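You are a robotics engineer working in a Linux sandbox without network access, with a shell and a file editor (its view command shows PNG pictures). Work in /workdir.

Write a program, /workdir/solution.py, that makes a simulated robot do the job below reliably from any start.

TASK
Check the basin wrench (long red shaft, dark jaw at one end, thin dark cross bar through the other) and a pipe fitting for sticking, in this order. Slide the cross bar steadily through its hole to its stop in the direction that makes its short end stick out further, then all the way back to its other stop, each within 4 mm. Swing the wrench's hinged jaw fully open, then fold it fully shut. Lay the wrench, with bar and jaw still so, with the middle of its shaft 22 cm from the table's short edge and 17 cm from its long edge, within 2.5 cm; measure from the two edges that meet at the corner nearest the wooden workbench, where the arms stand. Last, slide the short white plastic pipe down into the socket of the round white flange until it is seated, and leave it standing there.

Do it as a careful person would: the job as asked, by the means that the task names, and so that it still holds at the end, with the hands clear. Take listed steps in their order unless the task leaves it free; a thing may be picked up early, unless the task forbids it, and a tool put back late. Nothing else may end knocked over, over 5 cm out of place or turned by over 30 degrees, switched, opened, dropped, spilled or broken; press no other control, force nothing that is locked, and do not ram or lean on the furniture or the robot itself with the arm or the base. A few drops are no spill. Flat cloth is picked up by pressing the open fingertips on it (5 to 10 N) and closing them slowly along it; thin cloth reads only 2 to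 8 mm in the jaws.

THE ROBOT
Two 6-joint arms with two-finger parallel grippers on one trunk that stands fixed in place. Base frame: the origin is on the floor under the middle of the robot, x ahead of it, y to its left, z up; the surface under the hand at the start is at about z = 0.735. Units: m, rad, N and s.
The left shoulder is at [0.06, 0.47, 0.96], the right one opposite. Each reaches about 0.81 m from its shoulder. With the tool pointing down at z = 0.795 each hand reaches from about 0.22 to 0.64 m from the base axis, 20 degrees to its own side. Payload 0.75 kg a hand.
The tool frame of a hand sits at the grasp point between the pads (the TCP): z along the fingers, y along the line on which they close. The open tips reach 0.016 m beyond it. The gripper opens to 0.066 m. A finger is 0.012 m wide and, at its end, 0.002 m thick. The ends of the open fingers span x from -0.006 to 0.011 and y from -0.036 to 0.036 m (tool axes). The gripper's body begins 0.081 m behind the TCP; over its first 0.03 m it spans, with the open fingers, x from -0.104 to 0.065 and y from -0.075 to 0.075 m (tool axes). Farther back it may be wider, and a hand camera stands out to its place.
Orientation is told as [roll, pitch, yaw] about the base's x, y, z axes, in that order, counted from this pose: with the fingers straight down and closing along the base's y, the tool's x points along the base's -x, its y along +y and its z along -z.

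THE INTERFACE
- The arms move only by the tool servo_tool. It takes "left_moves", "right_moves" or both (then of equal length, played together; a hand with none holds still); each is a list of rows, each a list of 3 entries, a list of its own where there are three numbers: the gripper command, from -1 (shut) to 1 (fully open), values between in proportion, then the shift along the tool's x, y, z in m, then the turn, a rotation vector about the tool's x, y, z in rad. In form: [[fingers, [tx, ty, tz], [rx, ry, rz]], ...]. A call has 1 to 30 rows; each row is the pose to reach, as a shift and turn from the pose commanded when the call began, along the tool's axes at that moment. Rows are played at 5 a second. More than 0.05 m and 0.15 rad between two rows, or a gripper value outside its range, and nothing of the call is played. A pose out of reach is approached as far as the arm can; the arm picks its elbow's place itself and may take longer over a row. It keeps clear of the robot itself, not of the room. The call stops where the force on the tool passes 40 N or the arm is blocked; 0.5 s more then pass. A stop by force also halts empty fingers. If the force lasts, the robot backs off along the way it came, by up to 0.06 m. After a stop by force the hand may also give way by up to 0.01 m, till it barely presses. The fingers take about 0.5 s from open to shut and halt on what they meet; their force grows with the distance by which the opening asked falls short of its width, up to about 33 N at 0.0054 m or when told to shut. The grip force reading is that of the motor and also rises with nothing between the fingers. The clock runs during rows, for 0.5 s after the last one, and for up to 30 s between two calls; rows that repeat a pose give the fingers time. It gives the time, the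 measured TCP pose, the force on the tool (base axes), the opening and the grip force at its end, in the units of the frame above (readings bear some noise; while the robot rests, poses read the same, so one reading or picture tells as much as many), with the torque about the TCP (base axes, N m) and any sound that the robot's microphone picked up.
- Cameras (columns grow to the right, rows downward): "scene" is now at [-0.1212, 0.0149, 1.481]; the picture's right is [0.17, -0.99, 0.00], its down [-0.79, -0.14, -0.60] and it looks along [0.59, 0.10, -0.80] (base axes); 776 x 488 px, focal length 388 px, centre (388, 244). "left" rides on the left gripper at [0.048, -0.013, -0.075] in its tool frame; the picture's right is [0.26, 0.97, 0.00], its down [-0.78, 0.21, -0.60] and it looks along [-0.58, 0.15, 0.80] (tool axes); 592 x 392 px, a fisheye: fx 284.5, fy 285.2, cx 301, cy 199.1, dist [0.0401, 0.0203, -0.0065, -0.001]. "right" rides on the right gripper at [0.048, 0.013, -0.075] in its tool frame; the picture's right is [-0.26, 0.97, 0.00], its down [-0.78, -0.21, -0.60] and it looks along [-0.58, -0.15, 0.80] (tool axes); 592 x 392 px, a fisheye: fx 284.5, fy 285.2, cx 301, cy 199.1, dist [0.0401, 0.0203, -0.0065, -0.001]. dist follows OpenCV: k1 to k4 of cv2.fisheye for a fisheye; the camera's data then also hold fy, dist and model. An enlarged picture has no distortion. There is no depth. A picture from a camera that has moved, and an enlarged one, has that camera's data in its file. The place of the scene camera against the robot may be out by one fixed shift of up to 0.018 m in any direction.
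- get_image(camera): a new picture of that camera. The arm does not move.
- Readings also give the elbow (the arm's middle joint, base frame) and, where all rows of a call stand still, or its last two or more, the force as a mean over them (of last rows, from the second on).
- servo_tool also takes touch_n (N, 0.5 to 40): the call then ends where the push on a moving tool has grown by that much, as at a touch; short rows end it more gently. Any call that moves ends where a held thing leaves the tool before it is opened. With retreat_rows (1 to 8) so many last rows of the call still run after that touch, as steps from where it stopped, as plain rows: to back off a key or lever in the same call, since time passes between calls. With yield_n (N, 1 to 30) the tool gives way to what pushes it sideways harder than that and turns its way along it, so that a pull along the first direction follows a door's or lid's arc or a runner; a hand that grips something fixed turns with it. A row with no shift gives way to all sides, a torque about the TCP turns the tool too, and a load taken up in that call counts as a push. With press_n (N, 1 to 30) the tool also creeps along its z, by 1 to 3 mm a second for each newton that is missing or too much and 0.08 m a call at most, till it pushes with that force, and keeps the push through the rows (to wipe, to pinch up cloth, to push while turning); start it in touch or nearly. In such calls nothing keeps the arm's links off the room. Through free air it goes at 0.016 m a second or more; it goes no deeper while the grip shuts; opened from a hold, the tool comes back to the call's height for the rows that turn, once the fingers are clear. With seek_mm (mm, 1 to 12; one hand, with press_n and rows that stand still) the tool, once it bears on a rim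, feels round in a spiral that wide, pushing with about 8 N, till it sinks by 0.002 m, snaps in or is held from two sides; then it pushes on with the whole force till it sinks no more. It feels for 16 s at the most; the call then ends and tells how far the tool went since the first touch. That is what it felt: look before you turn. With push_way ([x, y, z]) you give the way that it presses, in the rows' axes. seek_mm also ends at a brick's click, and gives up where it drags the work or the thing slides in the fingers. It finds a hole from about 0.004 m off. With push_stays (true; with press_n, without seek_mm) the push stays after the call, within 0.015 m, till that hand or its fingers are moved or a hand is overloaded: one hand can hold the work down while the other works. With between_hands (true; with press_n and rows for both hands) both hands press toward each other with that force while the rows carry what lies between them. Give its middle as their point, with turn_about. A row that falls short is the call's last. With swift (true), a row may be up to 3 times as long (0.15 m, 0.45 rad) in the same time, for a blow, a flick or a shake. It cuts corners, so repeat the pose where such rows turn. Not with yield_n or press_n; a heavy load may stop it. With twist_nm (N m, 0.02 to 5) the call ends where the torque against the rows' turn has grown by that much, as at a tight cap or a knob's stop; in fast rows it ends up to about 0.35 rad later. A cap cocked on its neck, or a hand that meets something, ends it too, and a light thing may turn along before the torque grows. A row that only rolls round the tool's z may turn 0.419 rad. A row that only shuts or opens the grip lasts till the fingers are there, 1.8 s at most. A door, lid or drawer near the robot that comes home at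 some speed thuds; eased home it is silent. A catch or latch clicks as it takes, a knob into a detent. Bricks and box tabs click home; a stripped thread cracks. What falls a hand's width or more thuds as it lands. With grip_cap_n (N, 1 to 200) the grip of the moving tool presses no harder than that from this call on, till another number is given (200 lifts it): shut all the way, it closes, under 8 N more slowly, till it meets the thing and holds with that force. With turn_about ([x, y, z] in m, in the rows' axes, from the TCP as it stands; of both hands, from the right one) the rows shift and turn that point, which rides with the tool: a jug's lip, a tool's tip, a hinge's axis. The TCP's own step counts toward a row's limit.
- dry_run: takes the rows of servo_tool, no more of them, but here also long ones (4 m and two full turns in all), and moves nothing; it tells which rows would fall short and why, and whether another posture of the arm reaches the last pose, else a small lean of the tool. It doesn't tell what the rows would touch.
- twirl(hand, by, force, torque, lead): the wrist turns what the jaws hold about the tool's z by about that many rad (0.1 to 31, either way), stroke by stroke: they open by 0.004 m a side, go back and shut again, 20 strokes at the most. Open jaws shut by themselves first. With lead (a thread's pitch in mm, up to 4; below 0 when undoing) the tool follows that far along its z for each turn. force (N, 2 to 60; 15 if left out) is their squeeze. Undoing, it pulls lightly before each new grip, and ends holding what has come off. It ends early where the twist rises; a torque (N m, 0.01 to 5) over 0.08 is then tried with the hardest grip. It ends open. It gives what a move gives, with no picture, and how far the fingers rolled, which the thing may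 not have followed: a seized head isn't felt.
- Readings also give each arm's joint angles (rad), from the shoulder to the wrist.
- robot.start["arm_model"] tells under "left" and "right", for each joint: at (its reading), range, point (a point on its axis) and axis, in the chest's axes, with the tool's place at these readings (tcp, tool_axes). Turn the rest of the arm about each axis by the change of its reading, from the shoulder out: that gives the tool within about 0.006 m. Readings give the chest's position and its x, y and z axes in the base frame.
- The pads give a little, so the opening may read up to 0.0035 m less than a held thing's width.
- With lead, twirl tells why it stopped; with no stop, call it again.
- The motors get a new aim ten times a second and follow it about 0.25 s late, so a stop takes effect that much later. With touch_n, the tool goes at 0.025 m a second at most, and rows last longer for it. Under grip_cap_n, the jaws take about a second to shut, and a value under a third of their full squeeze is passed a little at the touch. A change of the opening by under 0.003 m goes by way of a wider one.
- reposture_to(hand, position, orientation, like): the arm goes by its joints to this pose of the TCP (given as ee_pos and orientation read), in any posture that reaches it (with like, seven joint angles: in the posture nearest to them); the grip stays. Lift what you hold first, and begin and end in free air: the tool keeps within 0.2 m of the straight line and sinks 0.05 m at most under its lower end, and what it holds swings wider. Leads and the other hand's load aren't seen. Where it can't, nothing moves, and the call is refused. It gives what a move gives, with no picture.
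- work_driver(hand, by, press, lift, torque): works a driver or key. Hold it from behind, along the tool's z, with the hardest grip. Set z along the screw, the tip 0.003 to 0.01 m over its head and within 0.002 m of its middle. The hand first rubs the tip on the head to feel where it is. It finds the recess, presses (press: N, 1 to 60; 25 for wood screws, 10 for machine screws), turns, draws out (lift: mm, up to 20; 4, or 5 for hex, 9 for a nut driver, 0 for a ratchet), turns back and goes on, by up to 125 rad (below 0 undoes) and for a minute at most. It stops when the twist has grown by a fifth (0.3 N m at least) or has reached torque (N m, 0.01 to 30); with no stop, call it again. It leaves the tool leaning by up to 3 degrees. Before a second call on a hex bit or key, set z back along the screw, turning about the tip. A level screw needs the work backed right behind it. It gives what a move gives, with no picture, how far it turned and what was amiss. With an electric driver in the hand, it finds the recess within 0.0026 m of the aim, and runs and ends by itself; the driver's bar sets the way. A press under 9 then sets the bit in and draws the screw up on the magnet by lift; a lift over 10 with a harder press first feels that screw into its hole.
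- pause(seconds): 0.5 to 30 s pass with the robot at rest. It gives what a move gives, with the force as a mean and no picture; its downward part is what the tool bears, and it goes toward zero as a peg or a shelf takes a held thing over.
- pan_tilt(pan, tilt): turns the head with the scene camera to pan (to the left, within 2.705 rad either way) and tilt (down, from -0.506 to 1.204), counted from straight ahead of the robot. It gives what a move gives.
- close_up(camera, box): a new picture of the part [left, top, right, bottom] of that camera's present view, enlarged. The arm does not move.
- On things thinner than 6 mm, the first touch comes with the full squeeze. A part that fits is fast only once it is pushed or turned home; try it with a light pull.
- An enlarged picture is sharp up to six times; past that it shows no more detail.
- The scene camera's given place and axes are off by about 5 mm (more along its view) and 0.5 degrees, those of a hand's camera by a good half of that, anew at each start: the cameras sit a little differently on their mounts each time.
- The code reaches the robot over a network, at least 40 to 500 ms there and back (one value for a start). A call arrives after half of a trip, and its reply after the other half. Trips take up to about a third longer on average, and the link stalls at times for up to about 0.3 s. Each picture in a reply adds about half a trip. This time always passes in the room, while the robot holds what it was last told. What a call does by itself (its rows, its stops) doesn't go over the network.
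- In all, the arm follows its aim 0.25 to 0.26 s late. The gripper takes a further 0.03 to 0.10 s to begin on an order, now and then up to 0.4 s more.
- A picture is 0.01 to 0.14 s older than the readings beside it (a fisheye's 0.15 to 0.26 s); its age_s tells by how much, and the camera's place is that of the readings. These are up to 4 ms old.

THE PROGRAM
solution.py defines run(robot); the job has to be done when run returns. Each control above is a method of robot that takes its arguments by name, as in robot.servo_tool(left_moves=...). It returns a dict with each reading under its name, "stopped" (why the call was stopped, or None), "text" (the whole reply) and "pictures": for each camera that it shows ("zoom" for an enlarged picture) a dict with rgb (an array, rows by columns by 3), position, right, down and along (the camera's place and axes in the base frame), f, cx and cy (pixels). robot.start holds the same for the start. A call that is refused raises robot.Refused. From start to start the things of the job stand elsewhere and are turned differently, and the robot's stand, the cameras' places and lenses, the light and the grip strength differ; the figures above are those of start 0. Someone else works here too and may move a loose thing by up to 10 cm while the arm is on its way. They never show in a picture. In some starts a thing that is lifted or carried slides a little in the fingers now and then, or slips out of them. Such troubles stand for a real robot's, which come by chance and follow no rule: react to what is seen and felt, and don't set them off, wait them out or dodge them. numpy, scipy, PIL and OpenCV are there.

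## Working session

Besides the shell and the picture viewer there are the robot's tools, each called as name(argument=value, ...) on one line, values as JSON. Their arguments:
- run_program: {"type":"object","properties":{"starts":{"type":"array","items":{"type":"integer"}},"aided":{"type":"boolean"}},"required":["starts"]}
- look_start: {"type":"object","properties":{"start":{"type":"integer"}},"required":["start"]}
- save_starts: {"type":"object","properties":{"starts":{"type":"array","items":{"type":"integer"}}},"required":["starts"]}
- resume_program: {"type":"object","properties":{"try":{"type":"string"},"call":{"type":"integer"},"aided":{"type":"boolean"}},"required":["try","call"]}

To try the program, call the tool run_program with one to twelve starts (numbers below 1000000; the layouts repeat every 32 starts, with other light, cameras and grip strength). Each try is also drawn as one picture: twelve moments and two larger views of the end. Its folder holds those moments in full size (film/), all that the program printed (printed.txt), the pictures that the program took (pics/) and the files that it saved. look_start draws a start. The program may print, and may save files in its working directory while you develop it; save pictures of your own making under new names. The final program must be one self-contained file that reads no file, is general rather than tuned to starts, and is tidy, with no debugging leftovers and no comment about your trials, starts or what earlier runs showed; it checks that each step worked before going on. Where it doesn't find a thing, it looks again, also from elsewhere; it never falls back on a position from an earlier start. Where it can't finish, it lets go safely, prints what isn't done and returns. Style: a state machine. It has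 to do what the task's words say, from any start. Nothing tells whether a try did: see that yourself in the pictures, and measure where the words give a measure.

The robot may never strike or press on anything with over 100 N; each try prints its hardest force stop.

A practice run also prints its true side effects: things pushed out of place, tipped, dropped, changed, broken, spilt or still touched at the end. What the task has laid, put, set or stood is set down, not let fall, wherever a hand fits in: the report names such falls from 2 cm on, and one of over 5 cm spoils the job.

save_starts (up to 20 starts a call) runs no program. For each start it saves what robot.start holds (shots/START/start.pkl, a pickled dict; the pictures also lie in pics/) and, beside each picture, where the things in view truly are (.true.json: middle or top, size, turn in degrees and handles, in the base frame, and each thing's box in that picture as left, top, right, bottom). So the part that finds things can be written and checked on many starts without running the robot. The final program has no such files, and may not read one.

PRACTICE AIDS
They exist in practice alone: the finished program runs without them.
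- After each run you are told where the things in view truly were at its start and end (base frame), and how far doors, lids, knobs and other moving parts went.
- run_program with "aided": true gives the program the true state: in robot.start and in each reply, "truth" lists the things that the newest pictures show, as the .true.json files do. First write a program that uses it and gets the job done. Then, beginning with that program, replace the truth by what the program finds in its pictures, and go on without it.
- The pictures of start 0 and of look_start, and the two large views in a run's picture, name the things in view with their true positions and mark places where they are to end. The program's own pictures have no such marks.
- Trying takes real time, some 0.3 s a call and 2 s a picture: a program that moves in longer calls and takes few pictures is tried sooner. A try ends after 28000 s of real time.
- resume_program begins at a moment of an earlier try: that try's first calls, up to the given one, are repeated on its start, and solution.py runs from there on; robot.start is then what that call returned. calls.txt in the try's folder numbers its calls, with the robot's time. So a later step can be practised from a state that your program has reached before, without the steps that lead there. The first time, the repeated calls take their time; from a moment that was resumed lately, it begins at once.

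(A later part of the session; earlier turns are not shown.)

```bash
cd /workdir; cat src/d_things.py src/e_bench.py
```

```text
# ---------------------------------------------------------------- the things

class Chart:
    """A view as seen from above, to try a thing at all places of a square at once."""

    def __init__(self, view, thing, middle, radius):
        self.view, self.thing, self.middle = view, thing, np.array(middle[:2])
        self.n, self.pad = int(radius / thing.cell), int(thing.size / thing.cell) + 4
        self.layers, self.answers = {}, {}

    def layer(self, level):
        if level not in self.layers:
            rgb, shown = self.view.from_above(self.middle, self.n + self.pad, self.thing.cell, TABLE + 0.008 * level + 0.001)
            features = edge_features(rgb)
            slopes = [cv2.Sobel(features, cv2.CV_32F, dx, 1 - dx) / 8 for dx in (1, 0)]
            self.layers[level] = shown, *slopes, self.thing.paint(cv2.blur(rgb, (3, 3)), self.view.white)
        return self.layers[level]

    def answer(self, level, kind, way):
        """Where there is an edge of this kind that faces this way; with no kind, where the colour suits."""
        if (level, kind, way) not in self.answers:
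            shown, gx, gy, value = self.layer(level)
            if kind is not None:
                gx, gy = gx[..., kind], gy[..., kind]
                slope = gx ** 2 + gy ** 2 + 1e-6
                facing = -(gx * np.cos(way * np.pi / 12) + gy * np.sin(way * np.pi / 12)) / np.sqrt(slope)
                value = (facing if kind == PALE else np.maximum(facing, 0)) ** 10 * slope / (1 + slope)
            self.answers[level, kind, way] = np.dstack([value * shown, shown]).astype(np.float32)
        return self.answers[level, kind, way]

    def tally(self, points, kinds=None, angles=0.0):
        """The mean answer at these points, for each shift of them; it fades where too few of them are in view."""
        size = 2 * self.n + 1
        cells = np.clip(np.round((points[:, :2] - self.middle) / self.thing.cell).astype(int) + self.pad, 0, 2 * self.pad)
        levels = np.round((points[:, 2] - TABLE) / 0.008).astype(int)
        ways = np.round(angles * 12 / np.pi).astype(int) % 24
        total = np.zeros((size, size, 2), np.float32)
        for r, c, *key in np.broadcast(cells[:, 1], cells[:, 0], levels, kinds, ways):
            total += self.answer(*key)[r:r + size, c:c + size]
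        return total[..., 0] / np.maximum(total[..., 1], max(0.55 * total[self.n, self.n, 1], 0.2 * len(points)))


class Thing:
    """A thing that lies flat; x holds its x, y, z and yaw, and whatever else of it can move."""

    cell = 0.002
    reaches = (0.006, 0.003, 0.002, 0.001)
    period = 2 * np.pi
    weight = 0.0

    def __init__(self):
        self.x = np.array(self.rest, float)
        self.placed = False
        self.misses = []

    def poses(self, x):
        return [flat_frame(*x[:4])] * len(self.bodies)

    @property
    def pose(self):
        return flat_frame(*self.x[:4])

    def paint(self, rgb, white):
        """How well colours suit the thing, from 0 to 1."""
        L = np.log(rgb + 6.0) - np.log(white + 6.0)
        return np.clip((L.mean(-1) + 1.5) / 0.5, 0, 1) * np.clip((0.55 - np.ptp(L, axis=-1)) / 0.2, 0, 1)

    def likeness(self, chart, poses):
        """How much each place of a chart looks like the thing, from 0 to 1."""
        view = chart.view
        samples = outline(view, self.bodies, poses)
        samples = samples[::1 + len(samples) // 130]
        points = placed(samples, poses)
        along = view.hit(view.project(placed(samples, poses, 0.001)), points[:, 2]) - points
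        edges = chart.tally(points, samples[:, 7].astype(int), np.arctan2(along[:, 0], -along[:, 1]))
        return edges * chart.tally(apply(poses[0], self.core)) ** 2

    def search(self, view, middle, radius, swing=np.pi, count=4, allowed=None):
        """Rough places within a square where a picture looks like the thing, the best first, each with its likeness."""
        chart = Chart(view, self, middle, radius)
        step = 1.6 * self.cell / self.size
        n = int(min(swing, self.period / 2) / step + 0.5)
        yaws = self.x[3] + np.arange(-n, n + 1) * step
        s = np.arange(-chart.n, chart.n + 1) * self.cell
        places = np.dstack(np.meshgrid(middle[0] + s, middle[1] + s))
        best, turns = np.zeros((2, len(s), len(s)))
        for yaw in yaws:
            score = self.likeness(chart, self.poses(np.r_[middle[:2], self.x[2], yaw, self.x[4:]]))
            turns[score > best] = yaw
            best = np.maximum(best, score)
        if allowed is not None:
            best *= allowed(places, turns)
        found = []
        for _ in range(count):
            r, c = np.unravel_index(best.argmax(), best.shape)
            found.append((best[r, c], np.r_[places[r, c], self.x[2], turns[r, c], self.x[4:]]))
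            cv2.circle(best, (int(c), int(r)), 2 if radius < 0.05 else 6, 0, -1)
        return found

    def fit(self, views, guess, reaches=None):
        return Fit(views, self.bodies, self.poses, guess, self.spread, reaches or self.reaches)

    def sightings(self, views, *square, **options):
        """Fits to the views from the places that a search of the first one gives, the best first, each with its score."""
        found = [(likeness, self.fit(views, x)) for likeness, x in self.search(views[0], *square, **options) if likeness > 0.02]
        return sorted(((likeness * fit.support(), fit) for likeness, fit in found), key=first_of, reverse=True)

    def adopt(self, views, fit):
        self.x = fit.x

    def track(self, views):
        """Looks for the thing near its last place. Tells whether it is there."""
        keep('track', views, name=self.name, x=self.x, radius=0.025)  # dev
        found = self.sightings(views, self.x, 0.025, 0.25) + self.sightings(views, self.x, 0.005, 0.03, count=1)
        fits = [fit for score, fit in found if score > self.least_score / 2 and fit.support() > self.least_support]
        log('   track', self.name, [(round(float(score), 2), round(float(fit.support()), 2), ((fit.x - self.x)[:4] * 1000).round().tolist()) for score, fit in sorted(found, key=lambda f: -f[1].support())[:1]])  # dev
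        if fits:
            self.adopt(views, max(fits, key=Fit.support))
        return bool(fits)

    def in_depth(self, views, radius):
        """Its place, with the height, as views from several sides have it; None if they don't show it."""
        fits = []
        for height in (0, -0.005, 0.005):
            trial = copy.copy(self)
            trial.x = np.r_[self.x[:2], self.x[2] + height, self.x[3:]]
            fits += [Fit(views, self.bodies, self.poses, fit.x, np.r_[self.spread[:2], 0.005, self.spread[3:]], self.reaches)
                     for _, fit in trial.sightings(views, trial.x, radius, 0.12, count=2)[:1]]
        best = max(fits, key=Fit.support, default=None)
        log('   depth', [(round(float(f.support()), 2), round((f.x[2] - self.x[2]) * 1000, 1)) for f in fits])  # dev
        return best.x if best and best.support() > self.least_support else None

    def refuted(self, x):
        """Whether a hand's camera has twice failed to see it there."""
        return sum(norm(x[:2] - miss[:2]) < 0.02 for miss in self.misses) > 1

    def discs(self, x=None, top=True):
        """The room that it takes, as rows of x, y, the height of its top or bottom, and a radius."""
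        poses = self.poses(self.x if x is None else x)
        return np.vstack([np.c_[apply(T, d[:, :3])[:, :2], TABLE + d[:, 2] * top, d[:, 3]] for T, d in zip(poses, self.room)])


def spots(a, b, height, radius, n=1):
    return np.c_[np.linspace(a, b, n), np.full(n, height), np.full(n, radius)]


SLIDE, ANGLE = 4, 5
SHAFT_RADIUS = 0.0088
BAR_TRAVEL = 0.030
BAR_LINE = np.array([[-0.1210, -0.0218], [-0.1231, -0.0064], [-0.1238, 0.0166], [-0.1248, 0.0346],
                     [-0.1277, 0.0546], [-0.1341, 0.0766], [-0.1432, 0.1002]])
CAP_LENGTH = 0.0047
JAW_TRAVEL = np.radians(60)
JAW_PIVOT = np.array([0.1408, 0.0039, 0.001])


def wrench_bodies():
    line = np.c_[BAR_LINE, np.full(len(BAR_LINE), -0.001)]
    shaft = [(rod([-0.14, 0, -0.001], [0.126, 0, 0.001], SHAFT_RADIUS), RED, 0.003),
             (prism([(0.125, -0.0082), (0.1396, -0.0082), (0.1396, 0.0082), (0.125, 0.0082)], -0.01, 0.012), DARK, 0.0015)]
    bar = [(rod(a, b, 0.0043, 16), DARK, 0.002) for a, b in zip(line, line[1:])]
    bar.append((rod(line[0], line[0] + CAP_LENGTH * unit(line[0] - line[1]), 0.0063, 24), DARK, 0.001))
    back = [(0.0008, 0.0122), (0.0109, 0.0082), (0.0121, -0.0307), (0.0026, -0.0399), (0.0002, -0.029)]
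    hook = [(0.0026, -0.0399), (-0.0131, -0.0352), (-0.0142, -0.0196), (0.0002, -0.018)]
    jaw = [(prism(part, -0.0087, 0.0087), DARK, 0.0015) for part in (back, hook)]
    return [shaft, bar, jaw]


class Wrench(Thing):
    """Origin in the shaft's middle, x toward the jaw, y toward the bar's long end; the bar slides and the jaw turns."""

    name = 'basin wrench'
    size = 0.19
    cell = 0.003
    weight = 5.0
    rest = (0, 0, TABLE + 0.009, 0, 0.01, 0)
    spread = (0.01, 0.01, 0, 0.04, 0.01, 0.1)
    bodies = wrench_bodies()
    core = np.linspace([-0.13, 0, 0], [0.12, 0, 0], 26)
    room = [spots((-0.133, 0), (0.135, 0), 0.02, 0.01, 24),
            np.vstack([spots(a, b, 0.014, 0.006, 3)[:2] for a, b in zip(BAR_LINE, BAR_LINE[1:])] + [spots(BAR_LINE[-1], 0, 0.014, 0.006)]),
            spots((0.002, 0.002), (-0.001, -0.026), 0.02, 0.014, 3)]
    least_score, least_support = 0.26, 0.4
    seen = None

    def refined(self, views, fit):
        """The best fit with the bar and the jaw tried all along their ways. The shadow under the bar's cap passes for the cap,
        so a fit one cap further out wins if it is nearly as good."""
        for body, j, travel, low in ((1, SLIDE, BAR_TRAVEL, -0.25), (2, ANGLE, JAW_TRAVEL, -0.12)):
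            if fit.support(body) > 0:
                starts = [np.where(np.arange(6) == j, value, fit.x) for value in np.linspace(0, travel, 5)]
                fit = max([fit] + [self.fit(views, x) for x in starts], key=lambda f: f.support() * (low < f.x[j] / travel < 1.12))
        if 0.03 < fit.x[ANGLE] < 0.25:
            shut = [np.r_[apply(flat_frame(*fit.x[:4]), X * along), fit.x[3:5], 0] for along in (0, 0.0015, 0.003, 0.0045)]
            fit = max([fit] + [self.fit(views, x, (0.0015, 0.001)) for x in shut], key=Fit.support)
        further = self.fit(views, fit.x + CAP_LENGTH * (np.arange(6) == SLIDE), (0.0015, 0.001))
        return further if further.support() > fit.support() - 0.045 or fit.x[SLIDE] < -CAP_LENGTH / 2 else fit

    def adopt(self, views, fit):
        """A part that is not seen well stays as it was."""
        fit = self.refined(views, fit)
        cap = apply(self.poses(fit.x)[1], [*BAR_LINE[0], 0])
        self.seen = {SLIDE: fit.support(1) > 0.5 and fit.doubt[SLIDE] < 0.001 and any(view.shows(cap) for view in views),
                     ANGLE: fit.support(2) > 0.5 and fit.doubt[ANGLE] < 0.02}
        log('   parts', [round(float(fit.support(b)), 2) for b in range(3)], (fit.doubt * 1000).round(1), 'slide', round(fit.x[4] * 1000, 1), 'jaw', round(np.degrees(fit.x[5]), 1))  # dev
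        self.x = np.where([self.seen.get(j, True) for j in range(6)], fit.x, self.x)

    def poses(self, x):
        T = flat_frame(*x[:4])
        return [T, T @ frame(p=-Y * x[4]), T @ frame(turn(Z * x[5]), JAW_PIVOT)]

    def paint(self, rgb, white):
        L = np.log(rgb + 6.0) - np.log(white + 6.0)
        return np.clip((L[..., 0] - L[..., 1] - 0.15) / 0.25, 0, 1)


PIPE_LENGTH, PIPE_RADIUS = 0.110, 0.01065
PIPE_RIMS = (PIPE_RADIUS, PALE), (0.0079, DARK)


class Pipe(Thing):
    """Origin in its middle, x along it."""

    name = 'white pipe'
    size = 0.09
    period = np.pi
    rest = (0, 0, TABLE + PIPE_RADIUS, 0)
    spread = (0.01, 0.01, 0, 0.08)
    bodies = [[(rod(-X * PIPE_LENGTH / 2, X * PIPE_LENGTH / 2, PIPE_RADIUS), PALE, 0.002)]
              + [(ring(way * PIPE_LENGTH / 2, X, radius), kind, 0.0015, way) for way in (X, -X) for radius, kind in PIPE_RIMS]]
    core = np.array([(x, y, 0) for x in np.linspace(-0.04, 0.04, 7) for y in (-0.007, 0, 0.007)])
    room = [spots((-0.046, 0), (0.046, 0), 2 * PIPE_RADIUS, 0.012, 9)]
    least_score, least_support = 0.15, 0.55
    halo = np.array([(x, y, 0) for x in np.linspace(-0.05, 0.05, 6) for y in (-0.03, -0.02, 0.02, 0.03)])
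    beyond = np.array([(x, y, 0) for x in (0.068, 0.075, 0.082) for y in (-0.012, -0.006, 0, 0.006, 0.012)])

    def likeness(self, chart, poses):
        """Its shading runs along it, and stops at its ends."""
        grain, *ends = (chart.tally(apply(poses[0], points), PALE, yaw_of(poses[0]) + np.pi / 2)
                        for points in (self.core, self.beyond, -self.beyond))
        return super().likeness(chart, poses) * chart.tally(apply(poses[0], self.halo)) * grain * (1 - 0.8 * ends[0]) * (1 - 0.8 * ends[1])


PLATE_RADIUS, PLATE_TOP = 0.045, 0.006
BOSS_RADIUS, BOSS_TOP, BORE_RADIUS = 0.0164, 0.032, 0.0116


class Flange(Thing):
    """Origin under its middle."""

    name = 'flange'
    size = 0.05
    period = 0.0
    rest = (0, 0, TABLE, 0)
    spread = (0.01, 0.01, 0, 0)
    bodies = [[(ring(Z * PLATE_TOP, Z, PLATE_RADIUS, 48), PALE, 0.003, Z)],
              [(rod(Z * PLATE_TOP, Z * BOSS_TOP, BOSS_RADIUS), PALE, 0.002),
               (ring(Z * BOSS_TOP, Z, BOSS_RADIUS), PALE, 0.002, Z),
               (ring(Z * BOSS_TOP, Z, BORE_RADIUS), PALE, 0.001, Z)]]
    core = ring(Z * PLATE_TOP, Z, 0.036, 16)
    room = [spots((0, 0), 0, PLATE_TOP, PLATE_RADIUS), spots((0, 0), 0, BOSS_TOP, BOSS_RADIUS)]
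    least_score, least_support = 0.3, 0.55


STANDING = Flange.bodies + [[(rod(Z * BOSS_TOP, Z * (PLATE_TOP + PIPE_LENGTH), PIPE_RADIUS), PALE, 0.004)]
                            + [(ring(Z * (PLATE_TOP + PIPE_LENGTH), Z, radius), kind, 0.001, Z) for radius, kind in PIPE_RIMS]]
STANDING_SPREAD = (0.01, 0.01, 0.005, 0.015, 0.015)


def standing_poses(x):
    """The flange at x[:2], and the pipe in it, x[2] above its seat and leaning by x[3:]."""
    T = flat_frame(x[0], x[1], TABLE, 0)
    return [T, T, T @ frame(turn([x[3], x[4], 0]), Z * x[2])]


TABLE_HALF = np.array([0.61, 0.30])
TABLE_CORNERS = np.array([[1, 1], [-1, 1], [-1, -1], [1, -1]])


class Table(Thing):
    """Origin in the middle of its top, x along its long edges."""

    name = 'table'
    size = 0.7
    cell = 0.014
    period = np.pi
    reaches = (0.04, 0.02, 0.01, 0.005)
    rest = (0, 0, TABLE, 0)
    spread = (0.03, 0.03, 0, 0.05)
    bodies = [[(np.vstack([ring([*(c * (TABLE_HALF - 0.055)), z], Z, r) for c in TABLE_CORNERS
                           for z, r in ((0, 0.045), (-0.003, 0.052), (-0.01, 0.055))]), BRIGHT, 0.008)]]
    core = np.array([(x, y, 0) for x in np.linspace(-0.56, 0.56, 9) for y in np.linspace(-0.26, 0.26, 5)])

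    def paint(self, rgb, white):
        """Anything but the brownish floor may be the table or lie on it."""
        L = np.log(rgb + 6.0) - np.log(white + 6.0)
        return 1 - np.clip((L[..., 0] - L[..., 2] - 0.15) / 0.1, 0, 1) * (L.mean(-1) > -1.2)

    def inside(self, points):
        """How far points lie within its edges."""
        local = (np.asarray(points)[..., :2] - self.x[:2]) @ self.pose[:2, :2]
        return (TABLE_HALF - np.abs(local)).min(-1)


# ---------------------------------------------------------------- the table as the scene camera sees it

GOAL_FROM_EDGES = np.array([0.22, 0.17])
MAP_MIDDLE, MAP_CELLS, MAP_CELL = np.array([0.45, 0.0]), 330, 0.002
LOW_CLUTTER = 0.025


def signed_distance(mask):
    mask = mask.astype(np.uint8)
    return (cv2.distanceTransform(1 - mask, cv2.DIST_L2, 5) - cv2.distanceTransform(mask, cv2.DIST_L2, 5)) * MAP_CELL


def large(mask, area):
    """Those patches of a map that are larger than this."""
    _, patches, stats, _ = cv2.connectedComponentsWithStats(mask)
    return (stats[:, cv2.CC_STAT_AREA] * MAP_CELL ** 2 > area)[patches] & (patches > 0)


class Bench:
    """The table, the job's things on it, and a map of all else that lies there."""

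    def __init__(self, robot):
        self.robot = robot
        self.table, self.wrench, self.pipe, self.flange = Table(), Wrench(), Pipe(), Flange()
        self.things = [self.wrench, self.flange, self.pipe]
        self.whole = self.middles = self.goal = self.clutter = None
        self.lift = 0.0

    def look(self, middle=None, half=0.0):
        size = self.robot.start['pictures']['scene']['rgb'].shape[1::-1]
        box = [0, 0, *size]
        if middle is not None:
            uv = self.whole.project(np.c_[middle[:2] + TABLE_CORNERS * half, np.full(4, TABLE)])
            box = np.r_[np.clip(uv.min(0), 0, np.subtract(size, 60)), np.clip(uv.max(0), 60, size)].round().astype(int).tolist()
        view = View(self.robot.close_up(camera='scene', box=box)['pictures']['zoom'])
        view.pose = shifted(view.told, Z * self.lift)
        view.blind = view.hit(view.pixels(), STAND_TOP)[..., 0] < STAND_FRONT + 0.005
        return view

    def tiles(self):
        return [self.look(middle, (0.25, 0.3)) for middle in self.middles]

    def find_table(self, pan):
        def before_robot(places, yaws):
            return places[..., 0] - TABLE_HALF[0] * abs(np.cos(yaws)) - TABLE_HALF[1] * abs(np.sin(yaws)) > -0.1

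        self.robot.pan_tilt(pan=pan, tilt=0.85)
        self.middles = [turn(Z * pan) @ [0.43, y, 0] for y in (0, -0.3, 0.3)]
        self.whole = self.look()
        found = self.table.sightings([self.whole], np.array([0.6, 0]), 0.8, allowed=before_robot)
        if not found or found[0][1].support() < 0.4:
            raise Trouble('the table is not found')
        self.table.x = found[0][1].x

    def find_goal(self, tiles):
        """Corrects the camera's height by the wrench's length, then measures off the goal from the corner nearest the robot."""
        wrench, table = self.wrench, self.table
        view = self.look(wrench.x, wrench.size + 0.01)
        pixel, trials = view.project(wrench.x[:3]), []
        for lift in np.arange(-0.03, 0.031, 0.004):
            view.pose = shifted(view.told, Z * lift)
            for _, fit in wrench.sightings([view], view.hit(pixel, wrench.x[2]), 0.015, 0.03, count=2)[:1]:
                fit = wrench.refined([view], fit)
                trials.append((fit.support(), lift, fit.x))
        support, lift, x = max(trials, key=first_of, default=(0, None, None))
        if support < wrench.least_support:
            raise Trouble('the wrench is unclear')
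        view.pose = shifted(view.told, Z * lift)
        fit = Fit([view], wrench.bodies, wrench.poses, x, np.r_[0.01, 0.01, 0.005, wrench.spread[3:]], (0.002, 0.001))
        self.lift, wrench.x = lift + x[2] - fit.x[2], np.r_[fit.x[:2], x[2], fit.x[3:]]
        for view in [self.whole] + tiles:
            view.pose = shifted(view.told, Z * self.lift)
        table.x = table.fit([self.whole] + tiles, table.x).x
        corner = min(TABLE_CORNERS, key=lambda c: norm(apply(table.pose, [*c * TABLE_HALF, 0])[:2]))
        self.goal = apply(table.pose, [*corner * (TABLE_HALF - GOAL_FROM_EDGES), 0])
        log('table', table.x.round(4), round(float(fit.support()), 2), 'lift', round(self.lift, 4), 'goal', self.goal.round(4))  # dev

    def on_table(self, places, yaws):
        return self.table.inside(places) > 0

    def confirm(self, thing):
        """Tells whether a close picture shows the thing at its last known place."""
        return thing.placed and thing.track([self.look(thing.x, thing.size + 0.01)])

    def find(self, thing, views, middles, radius):
        """Searches pictures for a thing, and takes the best place that it was not shown to be away from."""
        found = [(score, fit, view) for view, middle in zip(views, middles)
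                 for score, fit in thing.sightings([view], middle, radius, allowed=self.on_table)]
        log('   find', thing.name, [(round(float(s), 2), round(float(f.support()), 2), f.x[:2].round(3).tolist()) for s, f, _ in sorted(found, key=first_of, reverse=True)[:5]])  # dev
        for score, fit, view in sorted(found, key=first_of, reverse=True):
            if score > thing.least_score and fit.support() > thing.least_support and not thing.refuted(fit.x):
                thing.adopt([view], fit)
                thing.placed = True
                return True
        return False

    def map_clutter(self, views):
        """Maps the distance to whatever else lies on the table, and to the big dark things, which are tall and overhang their shadows.
        A clear wrapping shows only as a slight dimming round its contents."""
        size = 2 * MAP_CELLS + 1
        busy, dim, dark, black, own, shade = np.zeros((6, size, size), np.uint8)
        for view in views:
            rgb, shown = view.from_above(MAP_MIDDLE, MAP_CELLS, MAP_CELL, TABLE)
            L = (np.log(rgb + 6.0) - np.log(view.white + 6.0)).astype(np.float32)
            light = L.mean(2)
            sharp = np.abs(light - cv2.GaussianBlur(light, (0, 0), 1.5)) > 0.09
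            busy |= shown & (sharp | (np.ptp(L, axis=2) > 0.6) | (light < -1.7))
            dim |= shown & (np.abs(light - cv2.dilate(cv2.blur(light, (5, 5)), np.ones((41, 41))) + 0.32) < 0.17)
            dark |= shown & (L.max(2) < -0.8)
            black |= shown & (light < -1.6)
        for x, y, top, radius in np.vstack([thing.discs() for thing in self.things]):
            for point in views[0].hit(views[0].project([[x, y, TABLE], [x, y, top]]), TABLE):
                cv2.circle(own, self.cells(point).tolist(), int((radius + 0.009) / MAP_CELL), 1, -1)
                cv2.circle(shade, self.cells(point).tolist(), int((radius + 0.008 + 0.7 * (top - TABLE)) / MAP_CELL), 1, -1)
        s = np.arange(-MAP_CELLS, MAP_CELLS + 1) * MAP_CELL
        busy &= self.table.inside(np.dstack(np.meshgrid(s, s)) + MAP_MIDDLE) > 0.022
        low = large(cv2.morphologyEx(busy * (1 - shade), cv2.MORPH_CLOSE, np.ones((5, 5))), 0.0001)
        low |= (signed_distance(low) < 0.014) & (busy > own)
        low |= (signed_distance(low) < 0.026) & (cv2.morphologyEx(dim, cv2.MORPH_OPEN, np.ones((4, 4))) > shade)
        dark |= signed_distance(cv2.medianBlur(black * low, 11)) < 0.012
        dark = large(cv2.medianBlur(dark * (1 - own) * (signed_distance(low) < 0.035), 11), 0.008)
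        tall = signed_distance(signed_distance(dark) < 0.03) < -0.028
        self.clutter = [(signed_distance(low) + 0.003, LOW_CLUTTER), (signed_distance(tall), TALL_CLUTTER)]

    def cells(self, points):
        return np.clip(np.round((points[..., :2] - MAP_MIDDLE) / MAP_CELL).astype(int) + MAP_CELLS, 0, 2 * MAP_CELLS)

    def clutter_gap(self, discs):
        """How far discs (x, y, the height of their bottom, radius) keep from the clutter."""
        c, r = self.cells(discs).T
        return min(np.maximum(distance[r, c] - discs[:, 3], discs[:, 2] - TABLE - top).min() for distance, top in self.clutter)

    def crowding(self, discs, *but):
        """Grows as discs near the clutter or the job's things."""
        others = np.vstack([np.zeros((0, 4))] + [thing.discs() for thing in self.things if thing not in but])
        return 0.5 * nearness(self.clutter_gap(discs)) + nearness(disc_gap(discs, others))

    def exposure(self, discs):
        """Grows as a thing nears the table's rim or goes out of sight behind the robot's stand."""
        rim = (self.table.inside(discs) - discs[:, 3]).min()
        return nearness((rim - 0.01) / 4) + 0.3 * nearness((discs[:, 0].min() - STAND_FRONT - 0.02) / 4)


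def disc_gap(discs, others):
    apart = norm(discs[:, None, :2] - others[:, :2]) - discs[:, None, 3] - others[:, 3]
    return np.maximum(apart, discs[:, None, 2] - others[:, 2]).min(initial=1.0)


def nearness(distance):
    return max(0.0, 1 - distance / 0.006) ** 2
```

```bash
cd /workdir; cat src/f_plan.py src/z_dev.py
```

```text
# ---------------------------------------------------------------- choosing grips and places

HOVER, LOW_LIFT, HIGH_LIFT = 0.055, 0.018, 0.046
TIP_FLOOR = TABLE + 0.0025
ENTRY_TILT = 0.25
HAND_DISCS = np.array([(x, y, -0.081) for x in np.linspace(-0.094, 0.055, 5) for y in np.linspace(-0.065, 0.065, 5)])

Grip = collections.namedtuple('Grip', 'point closing opening width floor leans rolls')
Plan = collections.namedtuple('Plan', 'cost arm thing part grip hold')
NO_PLAN = Plan(np.inf, *[None] * 5)

BAR_GRIPS = [Grip((-0.1206, -0.0225, -0.001), 0.1, 0.030, 0.0089, TIP_FLOOR + 0.001, (0, -0.15, 0.15), (0, -0.12, 0.12))]
JAW_GRIPS = [Grip((-0.001, -0.028, 0), 0, 0.044, 0.026, TIP_FLOOR + 0.001, (0, -0.2, 0.2, -0.4, 0.4), (0, -0.15, 0.15))]
SHAFT_GRIPS = [Grip((x, 0, 0), np.pi / 2, 0.030, 0.016, TIP_FLOOR - 0.0005, (0, -0.25, 0.25, -0.45, 0.45), (0,))
               for x in (0, -0.008, 0.008)]
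BOSS_GRIPS = [Grip((0, 0, 0.022), closing, 0.05, 0.031, TABLE + 0.011, (0, -0.3, 0.3, -0.55, 0.55), (0,))
              for closing in np.arange(0, 3.1, np.pi / 6)]
PIPE_GRIPS = [Grip((0, 0, 0), np.pi / 2, 0.042, 0.0195, TIP_FLOOR - 0.0005, (0, -0.25, 0.25, -0.5, 0.5), (0, -0.15, 0.15))]
SEATING_GRIPS = [PIPE_GRIPS[0]._replace(point=(x, 0, 0), leans=(-0.4, -0.55, -0.7)) for x in (-0.018, 0.018)]
CARRYING_GRIPS = {Wrench: SHAFT_GRIPS, Flange: BOSS_GRIPS, Pipe: PIPE_GRIPS}


def pinch(point, closing, lean, roll, grip):
    """The tool's pose with the point between the fingers and their lowest corner at the grip's floor."""
    R = turn(Z * (closing - np.pi / 2)) @ turn(X * roll) @ turn(Y * lean) @ DOWN
    lowest = min(R[2] @ [x, y * grip.opening / 2, 0] for x in (-0.005, 0.005) for y in (-1, 1))
    depth = (point[2] + lowest - grip.floor) / -R[2, 2]
    return frame(R, point - R @ [0.004, 0, TIP - depth])


def pinches(part, grip):
    """The ways to take a grip of a part that lies at this pose, each with a cost for its slant."""
    point = apply(part, grip.point)
    for flip, lean, roll in itertools.product((0, np.pi), grip.leans, grip.rolls):
        yield 0.6 * abs(lean) + 2.5 * abs(roll), pinch(point, yaw_of(part) + grip.closing + flip, lean, roll, grip)


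def hand_discs(T, opening):
    """The room that the open fingers and the hand's body take."""
    fingers = [(0.003, side * (opening / 2 + out), z, radius) for side in (-1, 1)
               for out, z, radius in ((0.001, TIP, 0.005), (0.003, TIP - 0.008, 0.007), (0.006, TIP - 0.02, 0.01))]
    discs = np.vstack([fingers, np.c_[HAND_DISCS, np.full(len(HAND_DISCS), 0.012)]])
    return np.c_[apply(T, discs[:, :3]), discs[:, 3]]


def raised(T, height):
    return shifted(T, Z * height)


def bar_stroke(x, T, slide):
    return between(T, shifted(T, turn(Z * x[3]) @ Y * (x[4] - slide)), 0.0018)


def jaw_stroke(x, T, angle):
    pivot = apply(flat_frame(*x[:4]), JAW_PIVOT)
    return [swung(T, pivot, Z * a) for a in np.linspace(0, angle - x[5], int(abs(angle - x[5]) / 0.05) + 2)[1:]]


def stand_gap(discs):
    return (discs[:, 0] - discs[:, 3]).min() - STAND_FRONT


def route(thing, target, n):
    """A thing's places on its way to a target. The way bows out where it would pass close by the robot's stand."""
    s = np.linspace(0, 1, n + 1)[1:]
    way = thing.x + np.outer(s, target - thing.x)
    if min(thing.x[0], target[0]) - thing.size < STAND_FRONT + 0.03:
        way[:, 0] += np.clip([0.03 - stand_gap(thing.discs(x)) for x in way], 0, 0.15 * np.minimum(s, 1 - s))
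    return way


def carried(thing, target, T, step, angle):
    """The tool's poses that take a thing along its route, from a grip at T."""
    n = int(max(norm((target - thing.x)[:2]) / step, abs(target[3] - thing.x[3]) / angle)) + 1
    return [flat_frame(*x[:4]) @ inv(thing.pose) @ T for x in route(thing, target, n)]


def upright(place, azimuth):
    """The pose of the pipe with its +x end down at a place."""
    R = turn(Z * azimuth)
    return frame(np.array([-Z, R @ Y, R @ X]).T, place + Z * PIPE_LENGTH / 2)


def heading(T):
    """The level way in which the fingers point."""
    return unit(T[:3, 2] * [1, 1, 0])


def past_socket(T):
    """The tool's pose, from the one T with the pipe seated, at which its camera sees the whole socket in front of the pipe."""
    return shifted(T, heading(T) * 0.022 + Z * 0.045)


def cheapest(options, rough, *finer, most=250):
    """The option with the least sum of costs, and that sum. The finer costs are reckoned only while an option may still win."""
    best, least = None, np.inf
    for cost, option in sorted(((rough(option), option) for option in options), key=first_of)[:most]:
        for more in finer:
            if cost < least - 0.05:
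                cost += more(option)
            else:
                break
        else:
            if cost < least:
                best, least = option, cost
    return least, best


class Planner:
    """Weighs arms, grips and places. A cost under 1 is easy; over 2, something is in the way or hard to reach."""

    def __init__(self, bench, arms):
        self.bench, self.arms = bench, arms
        self.tried, self.blocked = [], []

    def grudge(self, arm, T):
        return sum(other is arm and norm(gap(T, F) * [10, 10, 10, 1, 1, 1]) < 0.2 for other, F in self.tried) * 0.6

    def plan(self, thing, x, body, grips, motion, more=None):
        """The best arm and grip for a motion, which gives the tool's poses that follow the pose of the grip.
        A further cost may be given as a function of the arm and that pose."""
        part = thing.poses(x)[body]

        def reach(option):
            arm, grip, _, T = option
            poses = motion(T)
            return arm.cost([raised(T, HOVER), T] + poses + [raised(poses[-1], HOVER)]) + self.grudge(arm, T)

        def room(option):
            _, grip, _, T = option
            return self.bench.crowding(np.vstack([hand_discs(P, grip.opening) for P in [T] + motion(T)]), thing)

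        def rest(option):
            return more(option[0], option[3]) if more else 0.0

        options = [(arm, grip, slant + 0.03 * k, T) for k, grip in enumerate(grips) for slant, T in pinches(part, grip) for arm in self.arms]
        cost, option = cheapest(options, lambda option: option[2], reach, room, rest)
        if option is None:
            return NO_PLAN
        arm, grip, _, T = option
        return Plan(cost, arm, thing, body, grip, inv(part) @ T)

    def sliding(self, x, slide):
        wrench = self.bench.wrench
        plan = self.plan(wrench, x, 1, BAR_GRIPS, lambda T: bar_stroke(x, T, slide)[-1:])
        swept = wrench.discs(np.r_[x[:4], slide, x[5]], top=False)[len(wrench.room[0]):-len(wrench.room[2])]
        return plan._replace(cost=plan.cost + 0.5 * self.bench.crowding(swept, wrench))

    def swinging(self, x, angle):
        return self.plan(self.bench.wrench, x, 2, JAW_GRIPS, lambda T: jaw_stroke(x, T, angle)[::-6][::-1])

    def lifting(self, x):
        wrench = self.bench.wrench
        return self.plan(wrench, x, 0, SHAFT_GRIPS[:1], lambda T: [T], lambda arm, T: 2.5 * (not arm.can_carry([T, raised(T, LOW_LIFT)], wrench.weight)))

    def passages(self, thing, target):
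        """The costs and heights for taking a thing past all that lies on its way to a place, the best first. At no height it is drawn."""
        way = np.vstack([thing.discs(x, top=False) for x in route(thing, target, 11)])
        stand = nearness((stand_gap(way) - 0.004) / 2)
        return sorted((extra + self.bench.crowding(way + [0, 0, lift - 0.008, 0], thing) + self.blocked.count((thing, lift)), lift)
                      for lift, extra in ((LOW_LIFT, 0.2 * stand), (HIGH_LIFT, 0.6 + stand), (0, 1.0)))

    def passage(self, thing, target, passages, arm, T):
        """The best of these passages that an arm has the strength for, from a grip at T."""
        way = [T] + carried(thing, target, T, 0.05, 0.3)
        return next((cost, lift) for cost, lift in passages if not lift or arm.can_carry([T] + [raised(P, lift) for P in way], thing.weight))

    def carrying(self, thing, target):
        """The plan for carrying a thing; its cost leaves out that of the best passage."""
        passages = self.passages(thing, target)
        return self.plan(thing, thing.x, 0, CARRYING_GRIPS[type(thing)], lambda T: carried(thing, target, T, 0.15, 0.8),
                         lambda arm, T: self.passage(thing, target, passages, arm, T)[0] - passages[0][0])

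    def seat(self, arm, hold):
        """The cost and the tool's pose for seating the pipe, with the tool at this pose in the pipe's frame."""
        bench, seat = self.bench, self.bench.flange.x[:3] + Z * PLATE_TOP

        def reach(T):
            tilted = raised(swung(T, seat, np.cross(Z, heading(T)) * ENTRY_TILT), BOSS_TOP)
            return arm.cost([past_socket(T), tilted, T, T @ frame(p=-Z * 0.04)])

        down = np.eye(4) if hold[0, 2] > 0 else flat_frame(0, 0, 0, np.pi)
        poses = [upright(seat, a) @ down @ hold for a in np.arange(-np.pi, np.pi, 0.17)]
        return cheapest(poses, lambda T: abs(wrap(np.arctan2(T[1, 2], T[0, 2]) - arm.azimuth(T[:3, 3]))) * 0.2,
                        lambda T: 2 * nearness((apply(T, HAND_BODY)[:, 2].min() - TABLE - 0.008) / 4),
                        reach, lambda T: bench.crowding(hand_discs(T, 0.03), bench.pipe), most=16)

    def seating_cost(self):
        """A function that gives the plan for seating the pipe from a place."""
        known = {}

        def seating(x):
            def afterwards(arm, T):
                hold = inv(flat_frame(*x[:4])) @ T
                key = arm.side, round(abs(hold[0, 2]), 2), round(hold[0, 3] * np.sign(hold[0, 2]), 2)
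                if key not in known:
                    known[key] = self.seat(arm, hold)[0]
                return known[key]

            return self.plan(self.bench.pipe, x, 0, SEATING_GRIPS, lambda T: [T], afterwards)

        return seating

    def places(self, thing, middle, radius, step, swing):
        s = np.arange(-(radius // step), radius // step + 1) * step
        turns = np.arange(-(swing // 0.2), swing // 0.2 + 1) * 0.2
        return [np.r_[middle[:2] + (dx, dy), thing.x[2], thing.x[3] + a, thing.x[4:]]
                for dx, dy, a in itertools.product(s, s, turns) if np.hypot(dx, dy) <= radius]

    def effort(self, thing, x):
        return 2 * norm((x - thing.x)[:2]) + 0.2 * abs(x[3] - thing.x[3])

    def free_place(self, thing, options, avoid, *finer, but=(), margin=0.006):
        """The cost and the best of these places to carry a thing to, clear of all else and of the discs to avoid."""
        bench = self.bench

        def rough(x):
            discs = thing.discs(x, top=False) + [0, 0, 0, margin]
            return self.effort(thing, x) + bench.exposure(discs) + bench.crowding(discs, thing, *but) + nearness(disc_gap(discs, avoid))

        return cheapest(options, rough, lambda x: self.passages(thing, x)[0][0], *finer, lambda x: self.carrying(thing, x).cost)

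    def berth(self, flange_home):
        """How the wrench is to lie at the goal. Being in the way counts against the pipe's and the flange's present places."""
        bench = self.bench
        wrench, pipe, flange = bench.wrench, bench.pipe, bench.flange

        def rough(x):
            discs = wrench.discs(x, top=False)
            in_way = disc_gap(discs, flange.discs())
            shift = max(0.0, PLATE_RADIUS + 0.008 - (norm(discs[:, :2] - flange_home[:2]) - discs[:, 3]).min())
            return (self.effort(wrench, x) + (norm(x[:2] - bench.goal[:2]) / 0.012) ** 2 + 0.1 * bench.exposure(discs)
                    + nearness(bench.clutter_gap(discs)) + min(1.0, nearness(disc_gap(discs, pipe.discs()) - 0.006))
                    + min(nearness(in_way - 0.002), 1 + (shift / 0.032) ** 4))

        def reach(x):
            move, passages = flat_frame(*x[:4]) @ inv(wrench.pose), self.passages(wrench, x)
            ways = [(slant, arm, T) for slant, T in pinches(wrench.pose, SHAFT_GRIPS[0]) for arm in self.arms]
            return cheapest(ways, first_of, lambda way: way[1].cost([way[2], move @ way[2]]),
                            lambda way: self.passage(wrench, x, passages, *way[1:])[0])[0]

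        return cheapest(self.places(wrench, bench.goal, 0.0121, 0.004, 1.3), rough, reach)


import pickle
np.set_printoptions(suppress=True, linewidth=200)
import builtins
def log(*a):
    if OUT: builtins.print(*a, file=OUT[0], flush=True)
    else: builtins.print(*a)
def print(*a, **kw):
    builtins.print(*a, **kw)
    if OUT: log(*a)
OUT = []
def truth(reply, name):
    for t in reply.get('truth', []):
        if t['name'] == name: return t
class Spy:
    def __init__(s, robot): s.r = robot; s.start = robot.start; s.Refused = robot.Refused; s.n = 0; s.last = robot.start; s.f = open('trace.txt', 'w'); OUT[:] = [open('out.txt', 'w')]
    def __getattr__(s, name):
        def call(**kw):
            r = getattr(s.r, name)(**kw); s.n += 1; s.last = r; report(s)
            side = 'left' if 'left_moves' in kw or kw.get('hand') == 'left' else 'right'
            opts = {k: (np.degrees(v).round().astype(int).tolist() if k == 'like' else v) for k, v in kw.items() if not k.endswith('_moves') and k not in ('position', 'orientation')}
            extra = [l for l in r['text'].split('\n') if not l.startswith(('t:', 'left_', 'right_', 'chest', 'head', 'left joints', 'right joints'))]
            s.f.write(f"{s.n} {name} {opts} t={r.get('t')} " + (f"{side} p={r[side+'_ee_pos']} o={r[side+'_orientation']} F={r[side+'_force']} T={r[side+'_ft_torque']} w={r[side+'_grip_width']} g={r[side+'_grasp_force']} " if 'left_ee_pos' in r else '') + ' | '.join(extra)[:400] + '\n'); s.f.flush()
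            return r
        return call
def state(reply):
    w, b, j = (truth(reply, n) for n in ('basin wrench', 'wrench cross bar', 'wrench jaw'))
    return f"W {w and (w['centre'], w['yaw'], w['tilt'])} bar {b and b['now']} jaw {j and j['now']}"

SEEN = {}
KEPT = []
def report(robot):
    for t in robot.last.get('truth', []): SEEN[t['name']] = t
    if not SEEN: return ''
    now = {t['name'] for t in robot.last.get('truth', [])}
    def g(n, f): return (f(SEEN[n]) + ('' if n in now else '?')) if n in SEEN else '-'
    pose = lambda t: '%d,%d,%d y%d t%d' % (*[round(c * 1000) for c in t['centre']], t['yaw'], t['tilt'])
    return ' | '.join(['W ' + g('basin wrench', pose), g('wrench cross bar', lambda t: str(t['now'])), g('wrench jaw', lambda t: str(t['now'])),
                       'P ' + g('white pipe stub', pose), 'F ' + g('socket flange', pose)])
def meta(view):
    d = {k: v for k, v in view.__dict__.items() if k not in ('rgb', 'features', 'blind')}
    d['blind'] = None if view.blind is None else np.packbits(view.blind)
    d['sum'] = int(view.rgb.astype(np.int64).sum())
    return d
def keep(kind, views, **kw):
    KEPT.append({'kind': kind, 'views': [meta(v) for v in views], 'truth': copy.deepcopy(SEEN), **copy.deepcopy(kw)})
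def save_kept():
    pickle.dump(KEPT, open('log.pkl', 'wb'))
import os
class Pk(pickle.Pickler):
    def persistent_id(s, o):
        if isinstance(o, Spy): return 'robot'
        if isinstance(o, type) and globals().get(o.__name__) is o and o.__module__ == Job.__module__: return 'c:' + o.__name__
class Unpk(pickle.Unpickler):
    def persistent_load(s, p): return s.robot if p == 'robot' else globals()[p[2:]]
def checkpoint(job, name, **kw):
    if 'truth' not in job.robot.start or name in ('set_up', 'calibrate', 'recover'): return
    job.bench.whole.features = None
    with open('ck_%03d_%s.pkl' % (job.robot.n, name), 'wb') as f:
        Pk(f).dump({'job': job, 'name': name, 'n': job.robot.n, 'start': job.robot.start, 'seen': SEEN, **kw})
def restore(robot, path):
    u = Unpk(open(path, 'rb')); u.robot = robot; D = u.load()
    robot.n, robot.start = D['n'], D['start']; SEEN.update(D['seen'])
    return D
```

```bash
cd /workdir; sed -n 1,270p src/g_job.py
```

```text
# ---------------------------------------------------------------- the job

CALIBRATION_VIEWS = [(0.24, 0, 0, 0), (0.24, 0.9, -0.3, 0), (0.26, 1.2, -0.2, -0.35), (0.22, 0.3, -0.5, 0.3), (0.28, -0.3, 0, -0.3),
                     (0.24, -1.0, -0.2, 0.3), (0.22, -0.8, -0.4, 0), (0.26, 0, -0.6, 0)]
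SLACK = {SLIDE: 0.002, ANGLE: np.radians(4)}
BAR_OVERSHOOT, JAW_OVERSHOOT = 0.011, np.radians(4)
BAR_PRESS = 0.008
GOAL_SLACK = 0.016
FLANGE_LEEWAY = 0.04
PIPE_BOX = (120, 0, 480, 340)
FINE_REACHES = (0.004, 0.002, 0.001, 0.0005)
ENTRY_SHORT, ENTRY_STEP, ENTRY_WEAVE, ENTRY_DEPTH = 0.004, 0.002, 0.03, 0.003
TRIES = 7


class Job:
    """A state machine: each state does a piece of work and returns the next state."""

    def __init__(self, robot):
        self.robot = robot
        self.arms = [Arm(robot, side) for side in ('left', 'right')]
        self.bench = Bench(robot)
        self.wrench, self.flange, self.pipe = self.bench.things
        self.planner = Planner(self.bench, [])
        self.steps = {self.slide_bar_out: 'slide the cross bar out to its stop',
                      self.slide_bar_back: 'slide the cross bar back to its other stop',
                      self.swing_jaw: 'swing the jaw open and fold it shut',
                      self.lay_wrench: 'lay the wrench at its place',
                      self.check_wrench: 'check that the bar and the jaw have stayed at their stops',
                      self.seat_pipe: 'seat the pipe in the flange'}
        self.done = set()
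        self.visits = collections.Counter()
        self.out = list(self.arms)
        self.in_hand = self.held_pipe = self.socket = None
        self.flange_home = None
        self.pipe_may_stand = False

    def run(self):
        self.run_from(self.set_up)  # dev
    def run_from(self, state):  # dev
        state = self.set_up  # final
        while state is not None:
            checkpoint(self, state.__name__)  # dev
            self.visits[state] += 1
            if self.visits[state] > TRIES * (4 if state in (self.survey, self.recover) else 1):
                state = self.give_up
            log('==', state.__name__, report(self.robot))  # dev
            try:
                state = state()
                save_kept()  # dev
            except (Trouble, self.robot.Refused) as trouble:
                print('Trouble:', trouble)
                save_kept()  # dev
                state = self.recover

    def next_step(self):
        return next((step for step in self.steps if step not in self.done), self.check_all)

    def finish(self, step):
        self.done.add(step)
        self.planner.tried.clear()

    # ------------------------------------------------------------ states

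    def set_up(self):
        """Finds the table, the wrench and its goal; each try looks another way."""
        bench = self.bench
        self.park()
        bench.find_table((0.0, 0.3, -0.3)[(self.visits[self.set_up] - 1) % 3])
        tiles = bench.tiles()
        if not bench.find(self.wrench, tiles, bench.middles, 0.25):
            raise Trouble('the wrench is not found')
        bench.find_goal(tiles)
        bench.find(self.flange, tiles, bench.middles, 0.25)
        return self.calibrate

    def calibrate(self):
        """Calibrates the arms that reach the work, and lines them up with the scene camera by the things that both see."""
        bench = self.bench
        for arm in self.arms:
            if arm in self.planner.arms or norm((bench.goal - arm.shoulder)[:2]) > 0.7:
                continue
            marks = [(thing, thing.x) for thing in (self.wrench, self.flange) if bench.confirm(thing)]
            target = (bench.goal + self.wrench.x[:3]) / 2
            poses = [arm.viewpoint(target, *view) for view in CALIBRATION_VIEWS]
            views = [self.look_from(arm, T) for T in poses if T is not None]
            self.park()
            if len(views) < 6 or not arm.calibrate(views):
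                raise Trouble('the %s arm could not be calibrated' % arm.side)
            self.line_up(arm, views, [thing for thing, x in marks if bench.confirm(thing) and norm((thing.x - x)[:2]) < 0.003])
            self.planner.arms.append(arm)
        return self.survey

    def survey(self):
        """Finds where everything lies now."""
        bench = self.bench
        self.park()
        tiles = bench.tiles()
        for thing in bench.things:
            if thing is self.pipe and self.pipe_may_stand and self.pipe_stands():
                continue
            if not bench.confirm(thing) and not (bench.find(thing, tiles, bench.middles, 0.25) and bench.confirm(thing)):
                self.sweep(thing)
        if self.flange_home is None or norm((self.flange.x - self.flange_home)[:2]) > FLANGE_LEEWAY + 0.008:
            self.flange_home = self.flange.x
        bench.map_clutter(tiles)
        return self.next_step()

    def slide_bar_out(self):
        return self.slide_bar(self.slide_bar_out, BAR_TRAVEL, BAR_TRAVEL + BAR_OVERSHOOT)

    def slide_bar_back(self):
        return self.slide_bar(self.slide_bar_back, 0.0, -BAR_OVERSHOOT)

    def swing_jaw(self):
        """Swings the jaw to its open stop and back in one grip, for it does not stay open by itself."""
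        wrench = self.wrench
        plan = self.plan_with_room(lambda x: self.planner.swinging(x, JAW_TRAVEL + JAW_OVERSHOOT))
        arm, T = plan.arm, self.approach(plan)
        self.grasp(plan, T)
        self.in_hand = None
        arm.follow(jaw_stroke(wrench.x, T, JAW_TRAVEL + JAW_OVERSHOOT), free=False)
        log('   stroke', arm.width, report(self.robot))  # dev
        wrench.x[ANGLE] = JAW_TRAVEL
        seen = wrench.track([arm.look()]) or self.bench.confirm(wrench)
        wrench.x[ANGLE] = wrap(yaw_of(arm.pose @ inv(plan.hold)) - wrench.x[3])
        log('   open', seen, np.degrees(wrench.x[ANGLE]).round(1), report(self.robot))  # dev
        opened = seen and self.holds(plan) and abs(wrench.x[ANGLE] - JAW_TRAVEL) < SLACK[ANGLE]
        arm.follow(jaw_stroke(wrench.x, arm.pose, -JAW_OVERSHOOT), free=False)
        log('   stroke', arm.width, report(self.robot))  # dev
        if self.ends_at(plan, ANGLE, 0.0) and opened:
            self.finish(self.swing_jaw)
        return self.next_step()

    def lay_wrench(self):
        """Clears the wrench's place of the pipe and the flange, then carries it there."""
        planner, wrench, flange, pipe = self.planner, self.wrench, self.flange, self.pipe
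        self.plan_with_room(planner.lifting)
        _, berth = planner.berth(self.flange_home)
        if berth is None:
            raise Trouble('the wrench cannot be carried to its place')
        log('berth', round(_, 2), ((berth[:2] - self.bench.goal[:2]) * 1000).round(), np.degrees(berth[3]).round())  # dev
        taken = wrench.discs(berth) + [0, 0, 0, 0.006]
        moves = [(wrench, berth)]
        if disc_gap(flange.discs(top=False), taken) < -0.002:
            options = planner.places(flange, self.flange_home, FLANGE_LEEWAY, 0.004, 0)
            moves.insert(0, (flange, planner.free_place(flange, options, taken, but=(wrench, pipe), margin=0)[1]))
            taken = np.vstack([taken, flange.discs(moves[0][1])])
        if disc_gap(pipe.discs(top=False), taken) < 0.002:
            moves.insert(0, (pipe, self.pipe_place(taken)[1]))
        for thing, target in moves:
            self.carry(thing, target)
        self.finish(self.lay_wrench)
        return self.check_wrench

    def check_wrench(self):
        """Makes sure of the wrench's place, and that the bar and the jaw have stayed at their stops."""
        wrench = self.wrench
        self.park()
        if not self.bench.confirm(wrench):
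            raise Trouble('the wrench is not where it was laid')
        if not self.wrench_lies_right():
            self.done.discard(self.lay_wrench)
        for j, step, point in ((SLIDE, self.slide_bar_back, (-0.115, -0.005, 0)), (ANGLE, self.swing_jaw, (0.13, -0.01, 0))):
            if not (wrench.seen[j] and wrench.x[j] < SLACK[j]):
                self.inspect(apply(wrench.pose, point), j)
            if wrench.x[j] > SLACK[j]:
                self.done -= {step, self.lay_wrench}
        if self.lay_wrench in self.done:
            self.finish(self.check_wrench)
        return self.survey

    def seat_pipe(self):
        """Takes up the pipe, from a better place if need be, and turns it upright by the socket."""
        planner, pipe = self.planner, self.pipe
        plan = planner.seating_cost()(pipe.x)
        if plan.cost > 2.0:
            cost, place = self.pipe_place(np.zeros((0, 4)))
            if cost < plan.cost - 0.5:
                self.carry(pipe, place)
                return self.seat_pipe
        arm = plan.arm
        self.grasp(plan, self.approach(plan))
        _, T = planner.seat(arm, plan.hold)
        self.held_pipe, self.socket = held_frame(inv(plan.hold), T), self.flange.x[:3]
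        arm.go(raised(arm.pose, 0.035), 0.007)
        self.pipe_may_stand = True
        arm.travel(past_socket(T), 0.045, apply(self.held_pipe, Pipe.bodies[0][0][0]))
        return self.find_socket

    def find_socket(self):
        """Looks at the held pipe, and at the socket past it."""
        arm = self.in_hand[0].arm
        arm.go(past_socket(self.hung(arm, PLATE_TOP)), 0.006)
        view = arm.look(PIPE_BOX)
        self.sight_pipe(arm, view)
        self.socket = self.sight_socket(arm, view, 1.25)
        log('   off', ((self.pipe_end(arm) - self.socket - Z * BOSS_TOP) * 1000).round(1), report(self.robot).split('|', 3)[-1])  # dev
        keep('insert', [view], G=self.held_pipe, tool=arm.pose, socket=self.socket, mount=arm.mount, first=True)  # dev
        return self.enter_socket

    def enter_socket(self):
        """Dips the low edge of the tilted pipe into the socket, and weaves on toward the far wall till the whole end drops in."""
        arm = self.in_hand[0].arm
        for height in (0.015, 0.007, 0.003, 0):
            arm.go(self.hung(arm, BOSS_TOP + height, ENTRY_TILT, ENTRY_SHORT), 0.004, free=height > 0.005)
        for stage in range(5):
            arm.follow([self.hung(arm, BOSS_TOP - ENTRY_DEPTH - 0.0008 * s, ENTRY_TILT, ENTRY_SHORT - s * ENTRY_STEP)
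                        @ frame(turn(Z * ENTRY_WEAVE * np.sin(2 * np.pi * s))) for s in stage + np.linspace(0, 1, 9)], free=False)
            log('   weave', ((self.pipe_end(arm) - self.socket - Z * BOSS_TOP) * 1000).round(1), report(self.robot).split('|', 3)[-1])  # dev
            if self.pipe_end(arm)[2] < self.socket[2] + BOSS_TOP - ENTRY_DEPTH:
                break
        self.socket = np.r_[self.pipe_end(arm)[:2], self.socket[2]]
        return self.push_home

    def push_home(self):
        """Sets the pipe upright, slides it down till it bears on its seat, and lets go."""
        arm = self.in_hand[0].arm
        arm.go(self.hung(arm, BOSS_TOP - 0.01), 0.002, free=False)
        for height, push, slack in ((BOSS_TOP - 0.014, 0, 0.007), (PLATE_TOP, 0.005, 0.005)):
            T = self.hung(arm, height)
            arm.go(raised(T, -push), 0.002, free=False)
            log('   in', (gap(T, arm.pose) * 1000).round(1), report(self.robot))  # dev
            if arm.pose[2, 3] > T[2, 3] + slack:
                arm.go(raised(arm.pose, 0.04), 0.004)
                return self.find_socket
        socket = self.sight_socket(arm, arm.look(PIPE_BOX), 1.1)
        if norm((socket - self.pipe_end(arm))[:2]) > 0.008:
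            raise Trouble('the pipe is not in the socket')
        self.flange.x = np.r_[socket[:2], self.flange.x[2:]]
        self.let_go(arm, 0.045, -arm.pose[:3, 2])
        arm.go(raised(arm.pose, 0.07))
        return self.check_all

    def check_all(self):
        """With the hands clear, makes sure that everything holds."""
        self.park()
        if not self.pipe_stands():
            raise Trouble('the pipe is not seated')
        if not (self.bench.confirm(self.wrench) and self.wrench_lies_right()):
            self.done.discard(self.check_wrench)
            raise Trouble('the wrench is not at its place')
        print('The job is done.')

    def recover(self):
        self.free_hands()
        if self.bench.goal is None:
            return self.set_up
        return self.survey if self.visits[self.survey] else self.calibrate

    def give_up(self):
        try:
            self.free_hands()
            self.park()
        except (Trouble, self.robot.Refused) as trouble:
            print('Trouble:', trouble)
        print('Not done:', '; '.join(text for step, text in self.steps.items() if step not in self.done) or 'the last check')

    # ------------------------------------------------------------ looking

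    def look_from(self, arm, T):
        self.bring(arm, T)
        return arm.look()

    def line_up(self, arm, views, things):
        """Shifts and turns an arm's frame so that it has these things where the scene camera has them."""
        for thing in things:
            keep('track', views, name=thing.name, x=thing.x, radius=0.06)  # dev
            seen = thing.in_depth(views, 0.06)
            if seen is not None:
```

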